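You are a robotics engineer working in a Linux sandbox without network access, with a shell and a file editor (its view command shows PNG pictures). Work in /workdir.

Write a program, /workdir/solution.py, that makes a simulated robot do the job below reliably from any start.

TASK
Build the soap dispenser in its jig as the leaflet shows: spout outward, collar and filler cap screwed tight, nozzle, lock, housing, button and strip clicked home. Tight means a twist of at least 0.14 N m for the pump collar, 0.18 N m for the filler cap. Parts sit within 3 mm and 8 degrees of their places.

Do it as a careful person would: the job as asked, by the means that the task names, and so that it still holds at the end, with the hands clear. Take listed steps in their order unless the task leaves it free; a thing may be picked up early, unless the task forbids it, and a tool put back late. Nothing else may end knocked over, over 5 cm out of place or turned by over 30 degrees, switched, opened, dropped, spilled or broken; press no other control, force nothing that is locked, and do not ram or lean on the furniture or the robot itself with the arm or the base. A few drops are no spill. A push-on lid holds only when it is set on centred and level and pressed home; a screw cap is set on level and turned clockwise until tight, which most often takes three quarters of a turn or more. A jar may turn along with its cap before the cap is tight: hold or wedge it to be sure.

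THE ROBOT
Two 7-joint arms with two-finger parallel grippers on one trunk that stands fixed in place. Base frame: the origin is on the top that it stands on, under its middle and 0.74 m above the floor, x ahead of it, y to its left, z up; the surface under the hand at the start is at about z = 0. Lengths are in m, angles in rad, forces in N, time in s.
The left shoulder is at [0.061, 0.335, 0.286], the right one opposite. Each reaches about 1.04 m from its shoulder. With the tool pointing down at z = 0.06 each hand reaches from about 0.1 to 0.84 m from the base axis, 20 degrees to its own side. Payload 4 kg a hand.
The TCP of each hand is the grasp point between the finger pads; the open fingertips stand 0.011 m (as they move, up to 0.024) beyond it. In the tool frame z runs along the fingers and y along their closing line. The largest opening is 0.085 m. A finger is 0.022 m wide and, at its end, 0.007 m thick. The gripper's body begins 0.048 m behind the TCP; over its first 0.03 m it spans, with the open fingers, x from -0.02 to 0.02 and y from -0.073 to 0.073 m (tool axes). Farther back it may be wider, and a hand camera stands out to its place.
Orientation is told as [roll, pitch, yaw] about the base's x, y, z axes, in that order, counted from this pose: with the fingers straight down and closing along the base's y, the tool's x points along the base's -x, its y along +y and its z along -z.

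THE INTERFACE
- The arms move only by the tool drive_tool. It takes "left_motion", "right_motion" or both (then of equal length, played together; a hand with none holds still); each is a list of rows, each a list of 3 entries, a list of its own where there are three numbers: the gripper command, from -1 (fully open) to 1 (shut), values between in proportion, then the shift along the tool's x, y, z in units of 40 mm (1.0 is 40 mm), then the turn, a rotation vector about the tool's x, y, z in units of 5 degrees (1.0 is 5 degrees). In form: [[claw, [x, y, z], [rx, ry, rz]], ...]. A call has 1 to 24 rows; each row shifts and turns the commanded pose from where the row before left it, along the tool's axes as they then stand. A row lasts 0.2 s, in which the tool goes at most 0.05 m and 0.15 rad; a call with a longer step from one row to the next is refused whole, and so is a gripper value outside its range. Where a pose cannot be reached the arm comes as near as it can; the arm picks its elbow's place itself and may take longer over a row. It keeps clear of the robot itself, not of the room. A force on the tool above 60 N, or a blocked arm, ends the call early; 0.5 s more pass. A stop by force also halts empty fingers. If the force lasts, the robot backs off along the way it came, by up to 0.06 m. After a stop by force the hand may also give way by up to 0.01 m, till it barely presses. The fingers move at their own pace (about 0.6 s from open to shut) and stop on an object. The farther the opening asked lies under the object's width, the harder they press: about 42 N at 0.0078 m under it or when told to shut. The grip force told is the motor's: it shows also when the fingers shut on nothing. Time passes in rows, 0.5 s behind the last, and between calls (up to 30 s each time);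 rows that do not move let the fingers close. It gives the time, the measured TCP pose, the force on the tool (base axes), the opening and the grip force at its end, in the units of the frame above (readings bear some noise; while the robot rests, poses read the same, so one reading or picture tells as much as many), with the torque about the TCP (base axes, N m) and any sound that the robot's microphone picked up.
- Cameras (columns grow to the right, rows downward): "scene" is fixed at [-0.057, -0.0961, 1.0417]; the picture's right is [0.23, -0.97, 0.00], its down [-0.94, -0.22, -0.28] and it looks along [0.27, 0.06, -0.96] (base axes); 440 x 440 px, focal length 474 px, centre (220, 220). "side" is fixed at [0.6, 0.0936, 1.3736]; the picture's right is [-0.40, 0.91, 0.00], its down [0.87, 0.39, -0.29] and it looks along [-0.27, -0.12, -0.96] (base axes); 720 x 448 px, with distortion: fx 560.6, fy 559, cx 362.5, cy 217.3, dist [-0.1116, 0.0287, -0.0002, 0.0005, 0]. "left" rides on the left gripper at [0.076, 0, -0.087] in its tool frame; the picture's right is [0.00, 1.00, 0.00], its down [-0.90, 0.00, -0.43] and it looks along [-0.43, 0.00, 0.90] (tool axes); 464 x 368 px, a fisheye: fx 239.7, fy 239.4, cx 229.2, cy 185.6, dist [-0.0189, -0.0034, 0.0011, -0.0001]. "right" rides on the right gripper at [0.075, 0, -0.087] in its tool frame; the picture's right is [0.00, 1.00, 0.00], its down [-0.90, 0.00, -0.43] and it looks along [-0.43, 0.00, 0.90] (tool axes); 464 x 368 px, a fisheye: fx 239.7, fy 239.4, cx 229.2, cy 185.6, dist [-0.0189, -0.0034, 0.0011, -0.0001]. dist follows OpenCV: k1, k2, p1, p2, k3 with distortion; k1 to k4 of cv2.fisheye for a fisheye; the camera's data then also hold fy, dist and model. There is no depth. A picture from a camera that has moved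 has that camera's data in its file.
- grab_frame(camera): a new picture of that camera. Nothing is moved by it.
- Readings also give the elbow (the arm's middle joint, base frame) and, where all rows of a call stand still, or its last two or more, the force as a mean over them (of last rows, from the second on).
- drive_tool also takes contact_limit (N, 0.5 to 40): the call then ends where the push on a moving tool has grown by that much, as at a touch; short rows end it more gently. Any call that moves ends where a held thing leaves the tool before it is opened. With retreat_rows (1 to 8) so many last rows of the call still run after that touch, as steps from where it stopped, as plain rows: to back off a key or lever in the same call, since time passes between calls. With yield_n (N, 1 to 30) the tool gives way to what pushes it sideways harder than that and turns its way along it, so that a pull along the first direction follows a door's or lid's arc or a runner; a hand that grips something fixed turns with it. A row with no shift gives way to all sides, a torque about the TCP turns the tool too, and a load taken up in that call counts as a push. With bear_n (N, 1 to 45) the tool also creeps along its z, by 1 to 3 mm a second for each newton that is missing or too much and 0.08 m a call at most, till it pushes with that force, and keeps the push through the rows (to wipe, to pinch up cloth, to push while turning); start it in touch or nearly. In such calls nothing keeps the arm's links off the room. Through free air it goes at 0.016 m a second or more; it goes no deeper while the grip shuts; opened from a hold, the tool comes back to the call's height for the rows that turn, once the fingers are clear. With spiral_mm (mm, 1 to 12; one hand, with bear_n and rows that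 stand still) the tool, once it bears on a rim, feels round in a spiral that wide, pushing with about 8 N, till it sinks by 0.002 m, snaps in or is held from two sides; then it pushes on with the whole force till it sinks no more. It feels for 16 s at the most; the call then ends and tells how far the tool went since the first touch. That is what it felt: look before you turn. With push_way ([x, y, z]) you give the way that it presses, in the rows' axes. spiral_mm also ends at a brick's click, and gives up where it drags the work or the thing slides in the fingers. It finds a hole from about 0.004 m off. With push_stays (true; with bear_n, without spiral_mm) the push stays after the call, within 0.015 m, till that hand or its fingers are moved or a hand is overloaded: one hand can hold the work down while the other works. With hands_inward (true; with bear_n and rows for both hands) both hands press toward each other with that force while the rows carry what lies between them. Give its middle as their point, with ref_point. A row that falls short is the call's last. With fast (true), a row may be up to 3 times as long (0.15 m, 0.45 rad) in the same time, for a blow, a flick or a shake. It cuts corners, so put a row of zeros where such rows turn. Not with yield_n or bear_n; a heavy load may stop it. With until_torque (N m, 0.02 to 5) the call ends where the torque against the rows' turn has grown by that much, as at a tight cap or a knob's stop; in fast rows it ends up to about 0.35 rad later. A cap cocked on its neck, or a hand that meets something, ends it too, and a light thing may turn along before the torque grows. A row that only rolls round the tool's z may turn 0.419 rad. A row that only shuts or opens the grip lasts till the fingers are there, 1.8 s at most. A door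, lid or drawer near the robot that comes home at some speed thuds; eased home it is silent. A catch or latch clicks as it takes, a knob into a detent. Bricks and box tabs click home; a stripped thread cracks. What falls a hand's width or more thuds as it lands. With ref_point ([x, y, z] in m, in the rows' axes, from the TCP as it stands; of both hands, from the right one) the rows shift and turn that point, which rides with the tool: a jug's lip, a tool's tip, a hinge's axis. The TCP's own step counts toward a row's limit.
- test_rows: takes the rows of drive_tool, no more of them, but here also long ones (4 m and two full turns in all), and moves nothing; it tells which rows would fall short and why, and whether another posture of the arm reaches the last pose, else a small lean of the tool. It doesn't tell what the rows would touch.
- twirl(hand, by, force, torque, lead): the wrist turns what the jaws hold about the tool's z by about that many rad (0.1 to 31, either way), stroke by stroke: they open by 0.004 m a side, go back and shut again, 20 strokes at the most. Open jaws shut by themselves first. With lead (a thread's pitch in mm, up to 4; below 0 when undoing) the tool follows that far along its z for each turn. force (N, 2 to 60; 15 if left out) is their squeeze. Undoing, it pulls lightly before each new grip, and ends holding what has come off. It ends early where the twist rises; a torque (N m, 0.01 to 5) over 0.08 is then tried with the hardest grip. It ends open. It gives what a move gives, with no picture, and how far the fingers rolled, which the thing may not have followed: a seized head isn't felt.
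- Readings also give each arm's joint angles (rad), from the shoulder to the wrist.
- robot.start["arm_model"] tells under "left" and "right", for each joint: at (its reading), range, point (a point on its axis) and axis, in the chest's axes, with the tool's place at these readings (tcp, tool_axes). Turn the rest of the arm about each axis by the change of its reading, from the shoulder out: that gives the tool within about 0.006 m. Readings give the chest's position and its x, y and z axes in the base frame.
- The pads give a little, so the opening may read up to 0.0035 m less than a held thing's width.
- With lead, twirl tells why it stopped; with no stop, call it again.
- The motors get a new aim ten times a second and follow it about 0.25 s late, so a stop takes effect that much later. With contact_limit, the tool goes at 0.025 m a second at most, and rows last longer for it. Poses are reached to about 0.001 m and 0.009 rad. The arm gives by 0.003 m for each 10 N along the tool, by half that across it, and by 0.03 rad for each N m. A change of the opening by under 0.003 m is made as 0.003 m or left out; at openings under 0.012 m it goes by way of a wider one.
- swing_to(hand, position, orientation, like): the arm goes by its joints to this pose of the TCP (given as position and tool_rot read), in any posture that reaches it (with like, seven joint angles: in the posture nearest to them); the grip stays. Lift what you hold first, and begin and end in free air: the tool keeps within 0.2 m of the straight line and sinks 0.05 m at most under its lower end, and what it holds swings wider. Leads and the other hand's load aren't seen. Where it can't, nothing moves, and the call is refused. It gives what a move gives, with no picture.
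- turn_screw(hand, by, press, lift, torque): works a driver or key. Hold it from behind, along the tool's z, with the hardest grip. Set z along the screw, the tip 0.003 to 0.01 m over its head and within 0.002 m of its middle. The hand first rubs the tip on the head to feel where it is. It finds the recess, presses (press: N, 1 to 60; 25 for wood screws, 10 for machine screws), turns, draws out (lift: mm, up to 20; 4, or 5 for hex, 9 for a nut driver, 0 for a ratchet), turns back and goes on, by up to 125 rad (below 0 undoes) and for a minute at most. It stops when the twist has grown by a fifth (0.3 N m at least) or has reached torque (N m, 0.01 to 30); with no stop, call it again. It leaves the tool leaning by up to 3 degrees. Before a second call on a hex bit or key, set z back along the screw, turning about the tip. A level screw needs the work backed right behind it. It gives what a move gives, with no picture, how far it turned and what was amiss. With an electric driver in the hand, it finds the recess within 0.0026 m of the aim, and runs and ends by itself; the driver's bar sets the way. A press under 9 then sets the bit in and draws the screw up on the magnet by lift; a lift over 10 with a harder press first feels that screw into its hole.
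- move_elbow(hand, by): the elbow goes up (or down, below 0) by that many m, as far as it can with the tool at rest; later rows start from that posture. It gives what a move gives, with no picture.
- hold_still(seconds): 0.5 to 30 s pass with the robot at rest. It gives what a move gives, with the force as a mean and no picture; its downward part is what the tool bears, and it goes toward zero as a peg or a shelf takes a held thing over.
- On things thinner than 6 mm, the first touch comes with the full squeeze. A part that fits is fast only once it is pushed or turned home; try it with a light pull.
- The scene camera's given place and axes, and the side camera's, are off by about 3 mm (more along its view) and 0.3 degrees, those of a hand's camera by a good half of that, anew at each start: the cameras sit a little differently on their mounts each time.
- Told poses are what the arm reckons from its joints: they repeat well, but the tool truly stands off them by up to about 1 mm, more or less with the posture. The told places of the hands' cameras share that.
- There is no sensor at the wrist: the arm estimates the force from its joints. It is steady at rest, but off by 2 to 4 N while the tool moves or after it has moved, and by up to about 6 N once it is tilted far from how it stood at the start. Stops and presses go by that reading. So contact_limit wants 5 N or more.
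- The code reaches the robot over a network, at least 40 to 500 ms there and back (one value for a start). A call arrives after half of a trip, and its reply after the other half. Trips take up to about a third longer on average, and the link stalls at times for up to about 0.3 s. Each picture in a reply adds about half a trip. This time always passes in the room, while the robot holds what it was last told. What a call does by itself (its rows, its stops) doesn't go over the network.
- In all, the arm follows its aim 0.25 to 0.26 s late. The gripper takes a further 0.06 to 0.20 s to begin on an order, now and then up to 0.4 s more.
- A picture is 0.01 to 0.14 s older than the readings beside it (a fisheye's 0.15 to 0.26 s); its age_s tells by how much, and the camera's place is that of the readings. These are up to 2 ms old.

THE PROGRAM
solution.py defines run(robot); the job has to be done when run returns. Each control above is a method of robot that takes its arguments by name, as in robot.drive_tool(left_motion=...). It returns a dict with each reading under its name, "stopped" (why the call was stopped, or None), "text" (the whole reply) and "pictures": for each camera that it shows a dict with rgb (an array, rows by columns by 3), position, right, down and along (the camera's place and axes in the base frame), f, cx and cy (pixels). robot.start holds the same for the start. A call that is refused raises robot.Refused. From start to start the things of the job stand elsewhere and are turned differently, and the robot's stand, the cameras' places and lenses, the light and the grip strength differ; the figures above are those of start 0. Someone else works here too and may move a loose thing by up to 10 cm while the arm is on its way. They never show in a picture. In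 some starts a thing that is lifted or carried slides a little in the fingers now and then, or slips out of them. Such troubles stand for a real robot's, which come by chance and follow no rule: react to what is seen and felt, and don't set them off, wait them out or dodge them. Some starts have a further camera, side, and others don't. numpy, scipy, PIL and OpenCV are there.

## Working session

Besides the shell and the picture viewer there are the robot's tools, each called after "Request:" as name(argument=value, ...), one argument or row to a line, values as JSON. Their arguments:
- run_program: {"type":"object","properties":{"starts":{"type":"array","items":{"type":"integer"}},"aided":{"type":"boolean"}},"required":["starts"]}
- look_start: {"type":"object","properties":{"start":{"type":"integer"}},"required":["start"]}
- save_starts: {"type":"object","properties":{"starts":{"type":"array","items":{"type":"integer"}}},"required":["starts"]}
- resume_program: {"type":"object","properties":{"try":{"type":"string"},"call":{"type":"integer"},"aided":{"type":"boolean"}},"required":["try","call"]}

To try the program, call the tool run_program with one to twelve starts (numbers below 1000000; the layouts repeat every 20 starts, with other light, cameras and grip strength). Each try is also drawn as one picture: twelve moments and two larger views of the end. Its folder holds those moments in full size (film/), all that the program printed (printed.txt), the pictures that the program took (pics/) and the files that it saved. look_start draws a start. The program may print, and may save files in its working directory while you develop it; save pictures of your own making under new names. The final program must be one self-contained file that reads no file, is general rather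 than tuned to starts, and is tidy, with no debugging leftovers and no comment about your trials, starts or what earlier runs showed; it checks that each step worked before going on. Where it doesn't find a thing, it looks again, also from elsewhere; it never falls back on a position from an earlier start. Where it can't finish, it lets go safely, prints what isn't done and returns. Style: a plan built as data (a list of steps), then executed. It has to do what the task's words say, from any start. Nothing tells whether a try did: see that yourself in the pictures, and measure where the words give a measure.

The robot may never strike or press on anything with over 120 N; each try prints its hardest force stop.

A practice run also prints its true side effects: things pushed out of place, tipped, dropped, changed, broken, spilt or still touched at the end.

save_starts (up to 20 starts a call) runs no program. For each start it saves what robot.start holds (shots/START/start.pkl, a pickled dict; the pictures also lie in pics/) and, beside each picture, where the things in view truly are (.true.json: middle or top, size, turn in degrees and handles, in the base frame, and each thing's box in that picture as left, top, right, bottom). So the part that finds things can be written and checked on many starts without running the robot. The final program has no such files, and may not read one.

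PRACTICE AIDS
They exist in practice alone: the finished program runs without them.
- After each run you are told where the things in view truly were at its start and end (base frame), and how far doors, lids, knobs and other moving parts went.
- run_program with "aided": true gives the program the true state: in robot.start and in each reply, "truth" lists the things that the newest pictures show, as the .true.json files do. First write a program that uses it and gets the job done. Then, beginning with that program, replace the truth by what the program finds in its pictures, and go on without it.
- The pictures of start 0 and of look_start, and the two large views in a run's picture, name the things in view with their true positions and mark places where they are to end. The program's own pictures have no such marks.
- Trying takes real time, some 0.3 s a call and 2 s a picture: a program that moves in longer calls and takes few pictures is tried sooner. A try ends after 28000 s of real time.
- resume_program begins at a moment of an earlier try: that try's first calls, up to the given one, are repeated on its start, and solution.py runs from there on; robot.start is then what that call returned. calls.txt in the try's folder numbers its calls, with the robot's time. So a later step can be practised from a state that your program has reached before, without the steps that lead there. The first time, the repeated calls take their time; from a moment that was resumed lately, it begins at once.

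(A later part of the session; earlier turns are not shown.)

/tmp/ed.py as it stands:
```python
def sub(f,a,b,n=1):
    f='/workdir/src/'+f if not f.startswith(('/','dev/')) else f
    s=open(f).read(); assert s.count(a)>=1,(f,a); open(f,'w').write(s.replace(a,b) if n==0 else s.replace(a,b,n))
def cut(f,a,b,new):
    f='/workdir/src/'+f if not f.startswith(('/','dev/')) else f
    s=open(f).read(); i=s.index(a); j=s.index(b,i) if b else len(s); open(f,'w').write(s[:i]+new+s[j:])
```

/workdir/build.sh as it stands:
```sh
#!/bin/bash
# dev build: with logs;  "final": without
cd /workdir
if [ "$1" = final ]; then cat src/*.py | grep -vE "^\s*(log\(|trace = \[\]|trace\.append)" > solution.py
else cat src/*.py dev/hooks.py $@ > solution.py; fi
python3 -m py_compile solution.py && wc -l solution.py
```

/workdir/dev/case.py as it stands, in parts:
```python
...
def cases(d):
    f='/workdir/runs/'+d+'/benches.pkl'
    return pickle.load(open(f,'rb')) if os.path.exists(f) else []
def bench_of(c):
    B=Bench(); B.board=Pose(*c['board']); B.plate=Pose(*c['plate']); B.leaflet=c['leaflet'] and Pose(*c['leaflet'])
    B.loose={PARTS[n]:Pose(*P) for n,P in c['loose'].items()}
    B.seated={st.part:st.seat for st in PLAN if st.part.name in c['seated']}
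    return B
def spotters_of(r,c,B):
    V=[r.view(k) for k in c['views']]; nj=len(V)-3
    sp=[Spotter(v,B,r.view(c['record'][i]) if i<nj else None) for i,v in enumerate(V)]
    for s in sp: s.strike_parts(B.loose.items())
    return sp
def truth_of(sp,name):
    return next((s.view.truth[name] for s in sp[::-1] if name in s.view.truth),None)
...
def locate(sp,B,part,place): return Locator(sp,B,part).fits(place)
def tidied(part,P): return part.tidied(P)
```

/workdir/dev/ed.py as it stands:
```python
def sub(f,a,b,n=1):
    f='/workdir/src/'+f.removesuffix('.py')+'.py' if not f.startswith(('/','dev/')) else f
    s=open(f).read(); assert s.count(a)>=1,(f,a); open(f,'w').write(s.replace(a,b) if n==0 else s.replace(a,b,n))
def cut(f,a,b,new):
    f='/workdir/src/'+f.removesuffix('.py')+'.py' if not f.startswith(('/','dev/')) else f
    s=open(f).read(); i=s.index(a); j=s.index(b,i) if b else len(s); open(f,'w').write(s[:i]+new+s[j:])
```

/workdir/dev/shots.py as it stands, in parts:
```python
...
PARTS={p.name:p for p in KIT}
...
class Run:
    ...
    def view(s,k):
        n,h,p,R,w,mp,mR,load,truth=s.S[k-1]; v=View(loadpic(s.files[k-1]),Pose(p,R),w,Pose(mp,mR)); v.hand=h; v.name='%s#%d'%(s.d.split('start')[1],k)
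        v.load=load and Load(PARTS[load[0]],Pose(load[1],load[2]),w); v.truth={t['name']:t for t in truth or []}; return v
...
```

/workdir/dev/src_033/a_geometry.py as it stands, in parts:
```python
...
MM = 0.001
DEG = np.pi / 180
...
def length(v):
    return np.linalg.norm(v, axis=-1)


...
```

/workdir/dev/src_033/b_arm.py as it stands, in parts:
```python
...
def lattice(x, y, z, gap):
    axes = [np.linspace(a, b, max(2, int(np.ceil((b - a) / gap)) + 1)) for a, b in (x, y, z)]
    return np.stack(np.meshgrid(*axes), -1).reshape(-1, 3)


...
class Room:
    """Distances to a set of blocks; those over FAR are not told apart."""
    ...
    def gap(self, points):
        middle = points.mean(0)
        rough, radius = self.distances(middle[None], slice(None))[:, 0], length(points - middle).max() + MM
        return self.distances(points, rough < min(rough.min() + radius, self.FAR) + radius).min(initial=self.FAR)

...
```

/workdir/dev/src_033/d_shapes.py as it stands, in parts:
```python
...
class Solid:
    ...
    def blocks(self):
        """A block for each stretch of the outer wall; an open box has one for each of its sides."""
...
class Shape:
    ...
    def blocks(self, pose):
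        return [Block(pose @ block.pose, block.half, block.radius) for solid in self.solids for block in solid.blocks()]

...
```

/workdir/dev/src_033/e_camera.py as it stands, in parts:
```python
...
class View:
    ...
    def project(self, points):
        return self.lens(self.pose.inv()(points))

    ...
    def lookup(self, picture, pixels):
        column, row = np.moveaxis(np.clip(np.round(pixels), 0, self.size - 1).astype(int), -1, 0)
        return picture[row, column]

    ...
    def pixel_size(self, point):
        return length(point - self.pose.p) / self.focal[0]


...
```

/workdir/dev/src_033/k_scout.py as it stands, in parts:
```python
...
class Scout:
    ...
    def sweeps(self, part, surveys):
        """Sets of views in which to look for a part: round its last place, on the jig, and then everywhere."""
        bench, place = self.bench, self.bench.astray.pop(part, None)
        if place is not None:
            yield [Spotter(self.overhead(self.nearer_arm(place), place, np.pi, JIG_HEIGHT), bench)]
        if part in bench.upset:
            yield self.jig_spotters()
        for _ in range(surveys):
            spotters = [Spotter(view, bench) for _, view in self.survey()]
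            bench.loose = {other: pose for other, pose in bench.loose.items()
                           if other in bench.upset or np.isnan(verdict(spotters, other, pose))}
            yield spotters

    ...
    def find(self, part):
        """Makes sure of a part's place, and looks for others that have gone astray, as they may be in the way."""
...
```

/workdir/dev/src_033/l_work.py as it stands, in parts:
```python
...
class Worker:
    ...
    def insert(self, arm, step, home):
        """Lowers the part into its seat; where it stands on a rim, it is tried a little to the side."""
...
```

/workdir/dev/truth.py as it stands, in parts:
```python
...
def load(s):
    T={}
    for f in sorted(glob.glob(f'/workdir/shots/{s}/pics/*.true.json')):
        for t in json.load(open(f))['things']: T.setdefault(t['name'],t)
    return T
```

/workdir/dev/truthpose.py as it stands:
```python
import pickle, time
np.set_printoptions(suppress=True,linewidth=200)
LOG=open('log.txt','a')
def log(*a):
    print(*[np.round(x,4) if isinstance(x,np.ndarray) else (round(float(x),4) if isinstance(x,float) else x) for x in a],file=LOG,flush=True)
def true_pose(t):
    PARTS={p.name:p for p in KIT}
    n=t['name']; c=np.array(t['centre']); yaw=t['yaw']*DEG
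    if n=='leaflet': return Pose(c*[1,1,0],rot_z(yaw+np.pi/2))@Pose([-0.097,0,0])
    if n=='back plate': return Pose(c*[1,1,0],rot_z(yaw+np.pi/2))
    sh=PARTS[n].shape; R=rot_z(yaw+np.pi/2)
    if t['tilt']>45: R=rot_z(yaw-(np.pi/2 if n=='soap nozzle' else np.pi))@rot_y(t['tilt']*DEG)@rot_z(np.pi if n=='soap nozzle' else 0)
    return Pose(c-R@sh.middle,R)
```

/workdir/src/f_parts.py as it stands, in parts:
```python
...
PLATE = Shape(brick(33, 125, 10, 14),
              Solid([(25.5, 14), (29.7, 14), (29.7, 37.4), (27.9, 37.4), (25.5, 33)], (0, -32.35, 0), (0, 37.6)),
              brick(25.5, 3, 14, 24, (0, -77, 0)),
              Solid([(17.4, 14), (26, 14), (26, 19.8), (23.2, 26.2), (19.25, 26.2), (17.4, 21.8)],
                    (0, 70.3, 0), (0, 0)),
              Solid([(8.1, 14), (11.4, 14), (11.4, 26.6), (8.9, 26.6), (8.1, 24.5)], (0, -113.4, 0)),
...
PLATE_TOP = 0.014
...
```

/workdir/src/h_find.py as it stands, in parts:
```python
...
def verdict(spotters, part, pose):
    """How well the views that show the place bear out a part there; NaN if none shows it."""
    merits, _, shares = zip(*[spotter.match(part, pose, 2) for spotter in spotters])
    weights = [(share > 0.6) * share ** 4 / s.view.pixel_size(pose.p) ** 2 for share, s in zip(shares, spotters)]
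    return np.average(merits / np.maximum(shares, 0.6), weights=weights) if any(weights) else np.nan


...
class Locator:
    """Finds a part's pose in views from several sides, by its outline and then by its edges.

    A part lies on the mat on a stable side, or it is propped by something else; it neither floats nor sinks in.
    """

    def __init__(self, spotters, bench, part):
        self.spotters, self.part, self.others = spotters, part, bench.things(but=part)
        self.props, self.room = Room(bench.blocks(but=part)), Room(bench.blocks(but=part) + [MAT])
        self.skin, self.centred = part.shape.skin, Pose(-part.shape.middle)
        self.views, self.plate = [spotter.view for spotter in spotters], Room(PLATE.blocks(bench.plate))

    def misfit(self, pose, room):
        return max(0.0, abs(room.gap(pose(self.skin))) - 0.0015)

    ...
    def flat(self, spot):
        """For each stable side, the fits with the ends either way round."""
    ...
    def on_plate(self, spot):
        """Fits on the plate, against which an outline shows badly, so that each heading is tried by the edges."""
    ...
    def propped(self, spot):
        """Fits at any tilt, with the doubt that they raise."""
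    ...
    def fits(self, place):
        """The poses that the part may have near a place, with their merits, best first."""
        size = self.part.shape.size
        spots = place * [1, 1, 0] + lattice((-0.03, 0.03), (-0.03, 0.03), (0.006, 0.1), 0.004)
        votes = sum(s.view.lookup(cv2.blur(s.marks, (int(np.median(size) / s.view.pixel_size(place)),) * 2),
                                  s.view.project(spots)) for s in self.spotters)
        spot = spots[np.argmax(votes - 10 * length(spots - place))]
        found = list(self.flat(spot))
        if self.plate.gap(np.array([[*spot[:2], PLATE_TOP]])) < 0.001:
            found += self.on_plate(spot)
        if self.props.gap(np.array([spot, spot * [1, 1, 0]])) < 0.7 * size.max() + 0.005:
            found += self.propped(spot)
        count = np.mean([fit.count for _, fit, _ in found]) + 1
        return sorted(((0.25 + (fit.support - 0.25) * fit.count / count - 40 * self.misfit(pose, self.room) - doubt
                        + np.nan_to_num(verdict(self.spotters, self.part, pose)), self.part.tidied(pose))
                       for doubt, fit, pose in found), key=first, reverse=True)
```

```bash
cd /workdir; export OMP_NUM_THREADS=1 OPENBLAS_NUM_THREADS=1; cat > /tmp/tc3.py <<'EOF'
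exec(open('/workdir/dev/case.py').read())
L=pickle.load(open('/tmp/cases.pkl','rb'))
half=int(sys.argv[1]); runs={}; out=[]
def allfits(self,place):
    size = self.part.shape.size
    spots = place * [1, 1, 0] + lattice((-0.03, 0.03), (-0.03, 0.03), (0.006, 0.1), 0.004)
    votes = sum(s.view.lookup(cv2.blur(s.marks, (int(np.median(size) / s.view.pixel_size(place)),) * 2), s.view.project(spots)) for s in self.spotters)
    spot = spots[np.argmax(votes - 10 * length(spots - place))]
    found=[('f',*x) for x in self.flat(spot)]
    if self.plate.gap(np.array([[*spot[:2], PLATE_TOP]])) < 0.001: found+=[('p',*x) for x in self.on_plate(spot)]
    if self.props.gap(np.array([spot, spot * [1, 1, 0]])) < 0.7 * size.max() + 0.005: found+=[('t',*x) for x in self.propped(spot)]
    return spot,[dict(kind=k,doubt=d,sup=f.support,n=f.count,mis=self.misfit(P,self.room),ver=np.nan_to_num(verdict(self.spotters,self.part,P)),mid=P(self.part.shape.middle),tilt=P.tilt/DEG,yaw=P.yaw/DEG) for k,d,f,P in found]
for d,k in L[half::2]:
    r=runs.get(d) or Run(d); runs[d]=r
    c=[c for c in cases(d) if c['views'][-1]==k][0]; B=bench_of(c); part=PARTS[c['part']]
    sp=spotters_of(r,c,B); t=truth_of(sp,part.name)
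    out.append((d,k,part.name,t,*allfits(Locator(sp,B,part),c['place'])))
pickle.dump(out,open('/tmp/comp%d.pkl'%half,'wb'))
EOF
(python3 /tmp/tc3.py 0 & python3 /tmp/tc3.py 1; wait); cat > /tmp/an.py <<'EOF'
import pickle,numpy as np
O=sorted(pickle.load(open('/tmp/comp0.pkl','rb'))+pickle.load(open('/tmp/comp1.pkl','rb')),key=lambda o:o[:2])
for d,k,name,t,spot,F in O:
    n=np.mean([f['n'] for f in F])+1
    for f in F: f['d']=np.linalg.norm(f['mid']-t['centre'])*1000; f['e']=0.25+(f['sup']-0.25)*f['n']/n-40*f['mis']-f['doubt']
    good=[f for f in F if f['d']<2.2]; bad=[f for f in F if f['d']>=2.2]
    s=lambda f:'%s e%.2f s%.2f v%.2f d%.1f t%.0f'%(f['kind'],f['e'],f['sup'],f['ver'],f['d'],f['tilt'])
    print(d[-3:],k,name[-6:],t['tilt'],'spot',np.round((spot-t['centre'])*1000),'| good',s(max(good,key=lambda f:f['e'])) if good else '-','| bad',s(max(bad,key=lambda f:f['e'])) if bad else '-')
EOF
python3 /tmp/an.py
```

```text
502 28 k seal 0 spot [ 2.  0. -1.] | good p e0.79 s0.71 v0.24 d1.0 t0 | bad p e0.30 s0.29 v0.19 d8.2 t90
502 74 k seal 0 spot [-1. -0.  3.] | good p e0.76 s0.70 v0.23 d0.8 t0 | bad t e0.39 s0.48 v0.23 d2.3 t158
502 101 barrel 0 spot [-2. -2. 13.] | good f e0.40 s0.41 v0.68 d0.8 t0 | bad t e0.22 s0.30 v0.39 d6.3 t155
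502 134 nozzle 70 spot [ -3.   7. -11.] | good p e0.29 s0.28 v-0.00 d1.8 t0 | bad p e0.30 s0.29 v0.14 d4.5 t0
502 268 nozzle 76 spot [-3.  4. -3.] | good - | bad p e0.35 s0.35 v0.31 d10.8 t90
502 374 nozzle 90 spot [-0.  1. -6.] | good t e0.39 s0.47 v0.73 d1.7 t88 | bad p e0.36 s0.39 v0.60 d3.9 t90
502 387 nozzle 90 spot [-8.  2. -2.] | good p e0.49 s0.46 v0.58 d1.5 t90 | bad p e0.42 s0.42 v0.40 d12.8 t90
503 29 k seal 0 spot [1. 2. 3.] | good p e0.79 s0.74 v0.28 d1.5 t0 | bad p e0.35 s0.35 v0.19 d6.9 t90
503 54 barrel 86 spot [ 4.  4. -9.] | good p e0.59 s0.55 v0.41 d1.3 t86 | bad p e0.50 s0.49 v0.13 d9.4 t86
507 28 k seal 0 spot [-1. -1. -5.] | good p e0.70 s0.65 v0.27 d0.9 t0 | bad p e0.35 s0.36 v0.15 d6.9 t90
507 109 barrel 86 spot [-1. -4.  1.] | good f e0.47 s0.46 v0.61 d1.1 t86 | bad f e0.32 s0.32 v0.40 d7.8 t0
507 129 nozzle 0 spot [ 4.  1. -9.] | good p e0.62 s0.59 v0.00 d1.4 t0 | bad p e0.54 s0.51 v0.00 d3.1 t0
507 195 nozzle 0 spot [ 2.  2. -5.] | good p e0.60 s0.57 v0.36 d0.8 t0 | bad p e0.51 s0.48 v0.33 d2.3 t0
507 269 nozzle 0 spot [ 5.  5. -9.] | good p e0.47 s0.42 v0.11 d1.8 t180 | bad p e0.46 s0.41 v0.15 d3.0 t180
507 284 nozzle 90 spot [-1.  1.  6.] | good p e0.55 s0.52 v0.47 d1.7 t90 | bad p e0.38 s0.34 v0.24 d7.0 t180
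507 309 nozzle 0 spot [ 2.  1. -9.] | good p e0.58 s0.54 v0.27 d1.3 t0 | bad p e0.49 s0.47 v0.23 d3.3 t0
509 62 barrel 86 spot [ 3.  5. -9.] | good p e0.59 s0.56 v0.00 d0.7 t86 | bad p e0.42 s0.40 v0.00 d8.1 t86
509 233 barrel 86 spot [ 3.  6. -9.] | good p e0.58 s0.56 v0.00 d0.7 t86 | bad p e0.39 s0.38 v0.00 d10.5 t86
509 291 nozzle 90 spot [-5. -1. -2.] | good p e0.64 s0.58 v0.39 d1.0 t90 | bad p e0.53 s0.53 v0.36 d12.4 t90
509 358 nozzle 90 spot [-7. -2. -2.] | good p e0.61 s0.57 v0.36 d1.4 t90 | bad p e0.51 s0.52 v0.32 d11.4 t90
509 381 nozzle 90 spot [-5. -1. -2.] | good p e0.62 s0.59 v0.42 d1.0 t90 | bad p e0.51 s0.53 v0.30 d11.6 t90
509 391 nozzle 90 spot [-7. -2. -2.] | good p e0.61 s0.56 v0.38 d0.7 t90 | bad p e0.52 s0.50 v0.30 d12.0 t90
509 424 nozzle 90 spot [-2. -1.  2.] | good p e0.65 s0.63 v0.58 d1.2 t90 | bad p e0.38 s0.39 v0.33 d5.6 t53
509 434 nozzle 90 spot [-3. -3. -2.] | good p e0.62 s0.59 v0.54 d0.8 t90 | bad p e0.50 s0.47 v0.49 d11.3 t90
510 28 k seal 0 spot [ 1. -0.  3.] | good p e0.77 s0.71 v0.28 d1.1 t0 | bad t e0.39 s0.46 v0.28 d2.5 t24
510 70 k seal 0 spot [-2. -2. -1.] | good p e0.75 s0.69 v0.28 d1.1 t0 | bad p e0.31 s0.31 v0.14 d7.0 t90
510 86 barrel 86 spot [ 1.  7. -5.] | good - | bad p e0.39 s0.38 v0.10 d2.7 t86
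510 355 barrel 86 spot [-0.  6. -5.] | good p e0.46 s0.47 v0.10 d1.2 t86 | bad p e0.38 s0.37 v0.29 d5.5 t86
510 411 barrel 86 spot [-5.  4. -9.] | good p e0.36 s0.34 v0.24 d1.6 t86 | bad p e0.47 s0.46 v0.15 d6.7 t86
510 554 nozzle 90 spot [ 3.  2. -6.] | good p e0.60 s0.57 v0.00 d1.2 t90 | bad p e0.38 s0.36 v0.00 d9.1 t168
510 697 nozzle 90 spot [ 2.  2. -6.] | good p e0.57 s0.56 v0.00 d1.3 t90 | bad p e0.45 s0.45 v0.00 d10.2 t90
510 720 nozzle 90 spot [ 4.  2. -6.] | good p e0.64 s0.61 v0.00 d1.3 t90 | bad p e0.49 s0.50 v0.00 d12.5 t90
510 725 nozzle 90 spot [ 5.  1. -6.] | good p e0.63 s0.60 v0.00 d1.3 t90 | bad p e0.48 s0.50 v0.00 d12.6 t90
510 730 nozzle 90 spot [ 1. -0. -6.] | good p e0.52 s0.51 v0.00 d1.0 t90 | bad t e0.38 s0.45 v0.00 d4.3 t81
516 26 k seal 180 spot [ 2. -2.  5.] | good f e0.63 s0.62 v0.66 d0.4 t0 | bad f e0.32 s0.32 v0.38 d6.8 t90
516 48 barrel 64 spot [ 0. -1. -6.] | good t e0.31 s0.37 v0.30 d2.1 t139 | bad t e0.34 s0.40 v0.28 d3.4 t84
```

```bash
cd /workdir; export OMP_NUM_THREADS=1 OPENBLAS_NUM_THREADS=1; python3 - <<'EOF'
import sys
sys.path.insert(0,'/workdir/dev')
from ed import *
sub('h_find','''        found = list(self.flat(spot))
        if self.plate.gap(np.array([[*spot[:2], PLATE_TOP]])) < 0.001:
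            found += self.on_plate(spot)
''','''        found, over_plate = list(self.flat(spot)), self.plate.gap(np.array([[*spot[:2], PLATE_TOP]])) < 0.001
        if over_plate:
            found += self.on_plate(spot)
''')
sub('h_find','''        return sorted(((0.25 + (fit.support - 0.25) * fit.count / count - 40 * self.misfit(pose, self.room) - doubt
                        + np.nan_to_num(verdict(self.spotters, self.part, pose)), self.part.tidied(pose))
                       for doubt, fit, pose in found), key=first, reverse=True)''','''
        def merit(doubt, fit, pose):
            edges = 0.25 + (fit.support - 0.25) * fit.count / count - 40 * self.misfit(pose, self.room) - doubt
            outline = np.nan_to_num(verdict(self.spotters, self.part, pose))
            return edges + (max(outline, edges - 0.1) if over_plate else outline)

        return sorted(((merit(*trial), self.part.tidied(trial[2])) for trial in found), key=first, reverse=True)''')
sub('h_find','''    A part lies on the mat on a stable side, or it is propped by something else; it neither floats nor sinks in.''','''    A part lies on the mat or the plate on a stable side, or it is propped; it neither floats nor sinks in.''')
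sub('k_scout','''            bench.loose = {other: pose for other, pose in bench.loose.items()
                           if other in bench.upset or np.isnan(verdict(spotters, other, pose))}
''','''            bench.loose = {other: pose for other, pose in bench.loose.items()
                           if bench.upset & {part, other} or np.isnan(verdict(spotters, other, pose))}
''')
EOF
cat > /tmp/tc4.py <<'EOF'
exec(open('/workdir/dev/case.py').read())
half=int(sys.argv[1]); n=0
for f in sorted(glob.glob('/workdir/runs/*/benches.pkl')):
    d=f.split('/')[-2]
    try: r=Run(d)
    except Exception as e: continue
    for c in cases(d):
        if 'views' not in c or 'record' not in c: continue
        B=bench_of(c); part=PARTS[c['part']]
        if Room(PLATE.blocks(B.plate)).gap(np.array([[*c['place'][:2],PLATE_TOP]]))>0.01: continue
        if d.startswith('033') and (d,c['views'][-1]) not in pickle.load(open('/tmp/cases.pkl','rb')): continue
        n+=1
        if n%2!=half: continue
        try: sp=spotters_of(r,c,B)
        except Exception as e: print(d,'err',e); continue
        t=truth_of(sp,part.name); F=locate(sp,B,part,c['place'])
        def desc(m,P): return '%.2f d=%.1f tilt %.0f yaw %.0f'%(m,length(P(part.shape.middle)-t['centre'])/MM if t else -1,P.tilt/DEG,P.yaw/DEG)
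        old=[l for k,l in r.find('examine') if k==c['views'][-1]]
        print(d,c['views'][-1],part.name,'true',t and (t['tilt'],round(t['yaw'])),'|',' ; '.join(desc(*f) for f in F[:2]),'| old',old and re.findall(r'\[[^\]]*\]',old[0])[1:3],flush=True)
EOF
(timeout 520 python3 /tmp/tc4.py 0 > /tmp/o0.txt 2>&1 & timeout 520 python3 /tmp/tc4.py 1 > /tmp/o1.txt 2>&1; wait); cat /tmp/o0.txt /tmp/o1.txt | sort -k1,1 -k2,2n | cut -c1-220
```

```text
026_start3 148 soap nozzle true (90, 86) | 0.48 d=174.7 tilt 168 yaw 155 ; 0.45 d=178.3 tilt 53 yaw 17 | old ['[0.203 0.166 0.155 0.131]', '[168.2  43.9  17.7]']
027_start124 42 lock barrel true (86, 131) | 0.49 d=329.2 tilt 86 yaw -6 ; 0.47 d=319.1 tilt 86 yaw -62 | old ['[0.28  0.178 0.147 0.141]', '[-59.5 310.1   7. ]']
028_start204 29 tank seal true None | 1.57 d=-1.0 tilt 0 yaw 20 ; 1.33 d=-1.0 tilt 1 yaw 32 | old ['[1.    0.999 0.998 0.996]']
028_start204 60 tank seal true None | 1.57 d=-1.0 tilt 0 yaw -10 ; 1.42 d=-1.0 tilt 0 yaw -6 | old ['[1.04 1.04 0.99 0.98]']
030_start305 49 soap nozzle true (90, -72) | 0.51 d=261.9 tilt 53 yaw -9 ; 0.50 d=255.4 tilt 180 yaw -179 | old ['[0.36  0.31  0.301 0.291]', '[-175.9 -183.7    6.5]']
033_start502 28 tank seal true (0, 131) | 1.48 d=1.0 tilt 0 yaw 112 ; 1.24 d=0.9 tilt 0 yaw 121 | old ['[0.948 0.948 0.947 0.945]', '[-0.9 -0.1 -0.1]']
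033_start502 74 tank seal true (0, 130) | 1.42 d=0.8 tilt 0 yaw 155 ; 1.08 d=0.6 tilt 2 yaw -74 | old ['[0.873 0.872 0.803 0.801]', '[-0.6  0.   0. ]']
033_start502 134 soap nozzle true (70, 179) | 0.75 d=7.9 tilt 84 yaw 166 ; 0.71 d=7.4 tilt 108 yaw 163 | old ['[0.76  0.718 0.693 0.659]', '[-2.5  7.5  0.5]']
033_start502 268 soap nozzle true (76, 177) | 0.73 d=9.6 tilt 180 yaw 91 ; 0.73 d=12.8 tilt 0 yaw 87 | old ['[0.59  0.569 0.56  0.56 ]', '[-3.4  8.5 -0.4]']
033_start502 374 soap nozzle true (90, 180) | 1.12 d=1.7 tilt 88 yaw -91 ; 1.05 d=1.3 tilt 60 yaw -85 | old ['[1.17 1.09 1.08 1.07]', '[-1.5  0.2 -0.9]']
033_start502 387 soap nozzle true (90, 178) | 1.07 d=1.5 tilt 90 yaw -91 ; 0.91 d=12.8 tilt 90 yaw 86 | old ['[0.691 0.666 0.665 0.649]', '[-9.4  1.5  4.8]']
033_start503 29 tank seal true (0, -14) | 1.49 d=1.5 tilt 0 yaw -8 ; 1.33 d=1.5 tilt 0 yaw -35 | old ['[1.04 1.04 0.97 0.96]', '[-0.4  1.5  0.2]']
033_start503 54 lock barrel true (86, 150) | 1.08 d=1.3 tilt 86 yaw 149 ; 1.08 d=1.3 tilt 86 yaw 149 | old ['[0.885 0.854 0.77  0.755]', '[ 0.3  1.2 -0.3]']
033_start507 28 tank seal true (0, 168) | 1.30 d=0.9 tilt 0 yaw -28 ; 1.05 d=0.9 tilt 0 yaw 2 | old ['[0.877 0.877 0.849 0.846]', '[ 0.4 -0.8 -0. ]']
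033_start507 129 soap nozzle true (0, -97) | 1.14 d=1.4 tilt 0 yaw -7 ; 1.14 d=1.4 tilt 0 yaw -7 | old ['[0.84  0.796 0.733 0.732]', '[7.1 1.2 0.4]']
033_start507 195 soap nozzle true (0, -97) | 1.11 d=0.8 tilt 0 yaw -6 ; 1.10 d=0.8 tilt 0 yaw -6 | old ['[0.84  0.831 0.776 0.75 ]', '[ 2.1 -2.1 -0.9]']
033_start507 269 soap nozzle true (0, -98) | 0.89 d=11.0 tilt 0 yaw -176 ; 0.84 d=1.8 tilt 180 yaw -11 | old ['[0.661 0.653 0.62  0.571]', '[ 8.2  3.5 -1.1]']
033_start507 284 soap nozzle true (90, -72) | 1.02 d=1.7 tilt 90 yaw 20 ; 1.01 d=1.7 tilt 90 yaw 20 | old ['[0.936 0.923 0.917 0.907]', '[0.2 0.2 5.4]']
033_start507 309 soap nozzle true (0, -112) | 1.05 d=1.3 tilt 0 yaw -22 ; 1.05 d=1.3 tilt 0 yaw -22 | old ['[0.779 0.712 0.676 0.654]', '[ 3.2 -2.7 -2.1]']
033_start509 62 lock barrel true (86, -1) | 1.09 d=0.7 tilt 86 yaw -2 ; 1.05 d=0.8 tilt 86 yaw -3 | old ['[0.667 0.581 0.57  0.277]', '[ 1.8  4.8 -7. ]']
033_start509 233 lock barrel true (86, -2) | 1.06 d=0.7 tilt 86 yaw -3 ; 1.05 d=0.7 tilt 86 yaw -3 | old ['[0.551 0.509 0.475 0.34 ]', '[ 3.7  1.2 -7. ]']
033_start509 291 soap nozzle true (90, -142) | 1.18 d=1.0 tilt 90 yaw -51 ; 0.96 d=12.4 tilt 90 yaw 130 | old ['[0.757 0.757 0.747 0.741]', '[-5.2 -1.9 -2.4]']
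033_start509 358 soap nozzle true (90, -144) | 1.12 d=1.4 tilt 90 yaw -53 ; 0.92 d=11.4 tilt 90 yaw 127 | old ['[0.792 0.741 0.734 0.729]', '[-5.1 -0.4  4.3]']
033_start509 381 soap nozzle true (90, -137) | 1.14 d=1.0 tilt 90 yaw -46 ; 1.14 d=1.0 tilt 90 yaw -46 | old ['[0.784 0.747 0.743 0.742]', '[-4.7 -1.2  0. ]']
033_start509 391 soap nozzle true (90, -130) | 1.11 d=0.7 tilt 90 yaw -39 ; 0.94 d=12.0 tilt 90 yaw 141 | old ['[0.729 0.698 0.697 0.694]', '[-5.2 -1.5  1.8]']
033_start509 424 soap nozzle true (90, -134) | 1.24 d=1.2 tilt 90 yaw -43 ; 1.23 d=1.2 tilt 90 yaw -43 | old ['[0.775 0.742 0.734 0.731]', '[-3.2 -2.4  3. ]']
033_start509 434 soap nozzle true (90, -130) | 1.17 d=0.8 tilt 90 yaw -40 ; 1.16 d=0.8 tilt 90 yaw -40 | old ['[0.77  0.749 0.706 0.672]', '[-3.  -3.4 -2. ]']
033_start510 28 tank seal true (0, 60) | 1.43 d=1.1 tilt 0 yaw -10 ; 1.23 d=1.1 tilt 0 yaw -26 | old ['[0.991 0.986 0.948 0.947]', '[ 0.4 -1.   0. ]']
033_start510 70 tank seal true (0, 62) | 1.40 d=1.1 tilt 0 yaw 90 ; 1.22 d=1.0 tilt 2 yaw 87 | old ['[1.   1.   0.97 0.97]', '[ 0.6 -0.7  0.4]']
033_start510 86 lock barrel true (86, 54) | 0.69 d=4.8 tilt 86 yaw 33 ; 0.68 d=2.7 tilt 86 yaw -142 | old ['[0.372 0.358 0.325 0.269]', '[ -3.4   3.9 -13.9]']
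033_start510 355 lock barrel true (86, 61) | 0.83 d=1.2 tilt 86 yaw -119 ; 0.76 d=8.2 tilt 74 yaw 68 | old ['[0.762 0.753 0.751 0.745]', '[-1.2  7.2 -3.6]']
033_start510 411 lock barrel true (86, 86) | 0.84 d=6.7 tilt 86 yaw -91 ; 0.84 d=6.7 tilt 86 yaw -91 | old ['[0.628 0.592 0.572 0.554]', '[  0.1   3.7 -13.9]']
033_start510 554 soap nozzle true (90, -20) | 1.11 d=1.2 tilt 90 yaw 68 ; 1.11 d=1.2 tilt 90 yaw 68 | old ['[0.674 0.567 0.395 0.27 ]', '[ 1.9 -1.4 -7.5]']
033_start510 697 soap nozzle true (90, -20) | 1.04 d=1.3 tilt 90 yaw 69 ; 1.04 d=1.3 tilt 90 yaw 69 | old ['[0.869 0.273 0.245 0.243]', '[ 0.  -0.8 -7.5]']
033_start510 720 soap nozzle true (90, -22) | 1.19 d=1.3 tilt 90 yaw 67 ; 0.87 d=12.5 tilt 90 yaw -112 | old ['[0.848 0.662 0.272 0.261]', '[ 1.9 -1.9 -7.5]']
033_start510 725 soap nozzle true (90, -23) | 1.17 d=1.3 tilt 90 yaw 65 ; 1.17 d=1.3 tilt 90 yaw 65 | old ['[0.826 0.288 0.267 0.259]', '[ 1.7 -2.1 -7.5]']
033_start510 730 soap nozzle true (90, -17) | 0.94 d=1.0 tilt 90 yaw 71 ; 0.93 d=1.0 tilt 90 yaw 71 | old ['[0.888 0.686 0.506 0.429]', '[ 1.5 -0.5 -7.5]']
033_start516 48 lock barrel true (64, -155) | 0.71 d=6.9 tilt 86 yaw 7 ; 0.65 d=2.6 tilt 115 yaw -2 | old ['[0.651 0.649 0.645 0.632]', '[-1.9 -1.5  0.7]']
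```

```bash
cd /workdir; export OMP_NUM_THREADS=1 OPENBLAS_NUM_THREADS=1; ./build.sh final; python3 /tmp/unused.py; awk 'length>120' solution.py; grep -nE "log\(|trace|pickle|open\(|truth|#" solution.py | grep -v "# -----"; python3 -m pyflakes solution.py 2>/dev/null; cp solution.py dev/final_b.py; diff dev/final_a.py solution.py | head -300
```

```text
2338 solution.py
def run
arg leave home
def click
def screw
597:        red, green, blue = np.moveaxis(np.log(cv2.GaussianBlur(self.image, (0, 0), 0.7) + 12), 2, 0)
1211:                miss = colour_miss(part, tones) + 0.1 * abs(np.log(area / size[1] / size[2]))
1a2
> from contextlib import suppress
373a375
>         """Moves the fingers. A part may stir as they close; whether they hold it is told by the readings."""
375c377,378
<         self.drive([[self.claw, STILL, STILL]], self.aim)
---
>         with suppress(Slipped):
>             self.drive([[self.claw, STILL, STILL]], self.aim)
529a533,537
>     def skin(self):
>         """Points along all edges."""
>         return self.edges(UP + MM, 0.006)[0]
> 
>     @cached_property
789a798
> PLATE_TOP = 0.014
861c870,871
<               pinches=[((0, 5.8, 19), 1, 26.4), ((0, 0, 12.5), 2, 25), ((0, 0, 16), 0, 14.8)], spins=True)
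---
>               pinches=[((0, 5.8, 19), 1, 26.4), ((0, 0, 12.5), 2, 25), ((0, 0, 16), 0, 14.8), ((0, 0, 5), 0, 14.8)],
>               spins=True)
1259c1269
<     A part lies on the mat on a stable side, or it is propped by something else; it neither floats nor sinks in.
---
>     A part lies on the mat or the plate on a stable side, or it is propped; it neither floats nor sinks in.
1265c1275,1276
<         self.skin, self.centred = part.shape.edges(UP + MM, 0.006)[0], Pose(-part.shape.middle)
---
>         self.skin, self.centred = part.shape.skin, Pose(-part.shape.middle)
>         self.views, self.plate = [spotter.view for spotter in spotters], Room(PLATE.blocks(bench.plate))
1281,1282c1292
<             frame, fit = settle([spotter.view for spotter in self.spotters], frame, [(self.part.shape, lie)],
<                                 play(), spreads, self.others)
---
>             frame, fit = settle(self.views, frame, [(self.part.shape, lie)], play(), spreads, self.others)
1296a1307,1315
>     def on_plate(self, spot):
>         """Fits on the plate, against which an outline shows badly, so that each heading is tried by the edges."""
>         for rest in self.part.sides:
>             for yaw in headings(self.part, np.sin(rest.tilt) < 0.1):
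>                 frame = Pose([*spot[:2], PLATE_TOP], rot_z(yaw))
>                 frame, _ = settle(self.views, frame, [(self.part.shape, rest)], play(8, 8, yaw=10), play(3, 3, yaw=8),
>                                   self.others)
>                 yield 0.0, *self.by_edges(frame, rest, play(3, 3, yaw=8))
> 
1324c1343,1345
<         found = list(self.flat(spot))
---
>         found, over_plate = list(self.flat(spot)), self.plate.gap(np.array([[*spot[:2], PLATE_TOP]])) < 0.001
>         if over_plate:
>             found += self.on_plate(spot)
1328,1330c1349,1355
<         return sorted(((0.25 + (fit.support - 0.25) * fit.count / count - 40 * self.misfit(pose, self.room) - doubt
<                         + np.nan_to_num(verdict(self.spotters, self.part, pose)), self.part.tidied(pose))
<                        for doubt, fit, pose in found), key=first, reverse=True)
---
> 
>         def merit(doubt, fit, pose):
>             edges = 0.25 + (fit.support - 0.25) * fit.count / count - 40 * self.misfit(pose, self.room) - doubt
>             outline = np.nan_to_num(verdict(self.spotters, self.part, pose))
>             return edges + (max(outline, edges - 0.1) if over_plate else outline)
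> 
>         return sorted(((merit(*trial), self.part.tidied(trial[2])) for trial in found), key=first, reverse=True)
1539a1565
> SLIDES = lattice((-0.04, 0.04), (-0.04, 0.04), (0, 0), 0.005)[::2]
1551a1578,1585
> @dataclass
> class Drag:
>     """A hand's pose with its shut fingertips on top of a part, and the shift that draws the part into the open."""
>     hand: str
>     tool: Pose
>     shift: np.ndarray
> 
> 
1614a1649,1658
> def touches(point):
>     """The tool's poses at which the shut fingertips rest on a point."""
>     for yaw, lean in product(np.arange(0, 360, 30) * DEG, LEANS[:7]):
>         axes = pointing_down(yaw, lean)
>         tips = hand_shape(0.0)[0] @ axes.T
>         contact = tips[tips[:, 2] < tips[:, 2].min() + 0.3 * MM].mean(0)
>         for x, y in product((0, 0.006, -0.006) if lean == 0 else (0,), (0, 0.003, -0.003)):
>             yield 2 * abs(lean) + 100 * np.hypot(x, y), Pose(point - contact + axes @ [x, y, 0], axes)
> 
> 
1641c1685
<     def access(self, hand, room, tool, width):
---
>     def access(self, hand, room, tool, width, spreads=(0.016, 0.008)):
1646c1690
<         for spread in (0.016, 0.008):
---
>         for spread in spreads:
1706a1751,1778
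>     def slides(self, part):
>         """The shifts by which a part can slide, first those that leave the most pinches free."""
>         pose, room = self.bench.loose[part], Room(self.bench.blocks(but=part))
>         skin = pose(part.shape.skin) + UP * 0.002
>         least = min(room.gap(skin), MM) - 0.5 * MM
>         hands = [tool(np.vstack(hand_shape(round(load.width + 0.012, 3)))) for _, tool, load, _ in pinches(part, pose)]
>         hands = hands[::1 + len(hands) // 40]
> 
>         def cost(shift):
>             blocked = sum(room.gap(points + shift) < FINGER_GAP for points in hands) / max(len(hands), 1)
>             return blocked + 3 * abs(length(shift) - 0.025)
> 
>         return sorted((shift for shift in SLIDES if length(shift) > 0.01
>                        and all(room.gap(skin + share * shift) > least for share in np.linspace(0.2, 1, 5))), key=cost)
> 
>     def dragging(self, part):
>         """A way to draw a part with the fingertips to where it can be pinched, or None."""
>         skin = self.bench.loose[part](part.shape.skin)
>         top, starts = skin[skin[:, 2] > skin[:, 2].max() - 0.5 * MM].mean(0), []
>         rooms = {hand: self.mover.room(hand, but=part) for hand in SIDES}
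>         for hand, (cost, tool) in product(SIDES, touches(top)):
>             if access := self.access(hand, rooms[hand], tool, 0.0, spreads=[0.0]):
>                 starts.append((cost + access[0], hand, tool))
>         for shift, (_, hand, tool) in product(self.slides(part), sorted(starts, key=first)[:12]):
>             if all(self.access(hand, rooms[hand], tool.moved(share * shift), 0.0, [0.0]) for share in (0.5, 1)):
>                 return Drag(hand, tool, shift)
>         return None
> 
1837c1909
<                            if other in bench.upset or np.isnan(verdict(spotters, other, pose))}
---
>                            if bench.upset & {part, other} or np.isnan(verdict(spotters, other, pose))}
1975c2047
< ATTEMPTS = 12
---
> ATTEMPTS = 15
2020a2093,2094
>             elif arm.holds and not arm.load:
>                 arm.jaws(arm.width + 0.012)
2071,2072c2145,2148
<                 scout.review(scout.nearer_arm(bench.loose[step.part].p), step.part)
<                 raise Trouble("the fingers cannot get at it")
---
>                 there = scout.review(scout.nearer_arm(bench.loose[step.part].p), step.part)
>                 if there and planner.choose(step.part, seat, SIDES) is None:
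>                     self.drag(step.part)
>                 raise Trouble("the fingers could not get at it")
2106a2183,2199
> 
>     def drag(self, part):
>         """Presses lightly on a part that is hemmed in and draws it into the open, if there is a way."""
>         drag = self.planner.dragging(part)
>         if drag is None:
>             return
>         arm = self.mover.take(drag.hand)
>         self.planner.tried.append((arm.hand, drag.tool))
>         arm.jaws(0.0)
>         self.mover.travel(arm, self.mover.over(arm, drag.tool, HEADROOM))
>         arm.go(drag.tool.raised(0.005), step=0.005, contact_limit=10)
>         arm.clicked = False
>         self.lower(arm, drag.tool, -0.006, 6, stride=0.001)
>         self.bench.loose[part] = self.bench.loose[part].moved(drag.shift)
>         arm.go(arm.aim.moved(drag.shift), step=0.003, contact_limit=15)
>         self.mover.rise(arm, HEADROOM)
>         arm.jaws(FULL_OPENING)
```

```bash
cd /workdir; export OMP_NUM_THREADS=1 OPENBLAS_NUM_THREADS=1; head -12 dev/mock.py; (timeout 240 python3 dev/mock.py 12 > /tmp/m0.txt 2>&1 & timeout 240 python3 dev/mock.py 2 > /tmp/m1.txt 2>&1; wait); tail -3 /tmp/m0.txt /tmp/m1.txt; cmp solution.py dev/final_b.py
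```

```text
"""Kinematic mock: runs planner and mover on true layouts without pictures."""
import pickle,os,sys,time,glob
D=os.environ.get('MK','/tmp/mk'); os.makedirs(D,exist_ok=True); os.chdir(D); open('log.txt','w')
sys.path.insert(0,'/workdir/dev'); from truth import load
for f in sorted(glob.glob('/workdir/src/*.py'))+['/workdir/dev/hooks.py']: exec(compile(open(f).read(),f,'exec'))
_s=open('/workdir/dev/truthpose.py').read(); exec(_s[_s.index('def true_pose'):])
JIGS=eval(open('/workdir/dev/jigs.txt').read()) if os.path.exists('/workdir/dev/jigs.txt') else {}
class R:
    class Refused(Exception): pass
    def __init__(s,S):
        s.start=pickle.load(open(f'/workdir/shots/{S}/start.pkl','rb')); s.r=dict(s.start); s.r['text']=''; s.r['stopped']=None
    def swing_to(s,hand,position,orientation,like):
tail: option used in invalid context -- 3
```

```bash
cd /workdir; tail -n 3 /tmp/m0.txt; tail -n 3 /tmp/m1.txt; cmp solution.py dev/final_b.py && echo same
```

```text
== 12 The dispenser is built.
   t 975 calls 609 cpu 50 barrel:l L20/58 g93; nozzle:l L45/45 g7; button:l L20/20 g49; tank:l L10/10 g59; cap:l L35/35 g35
== 2 The dispenser is built.
   t 966 calls 583 cpu 51 barrel:r L35/51 g21; nozzle:l L35/55 g16; body:r L35/35 g23; collar:l L35/35 g60
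same
```

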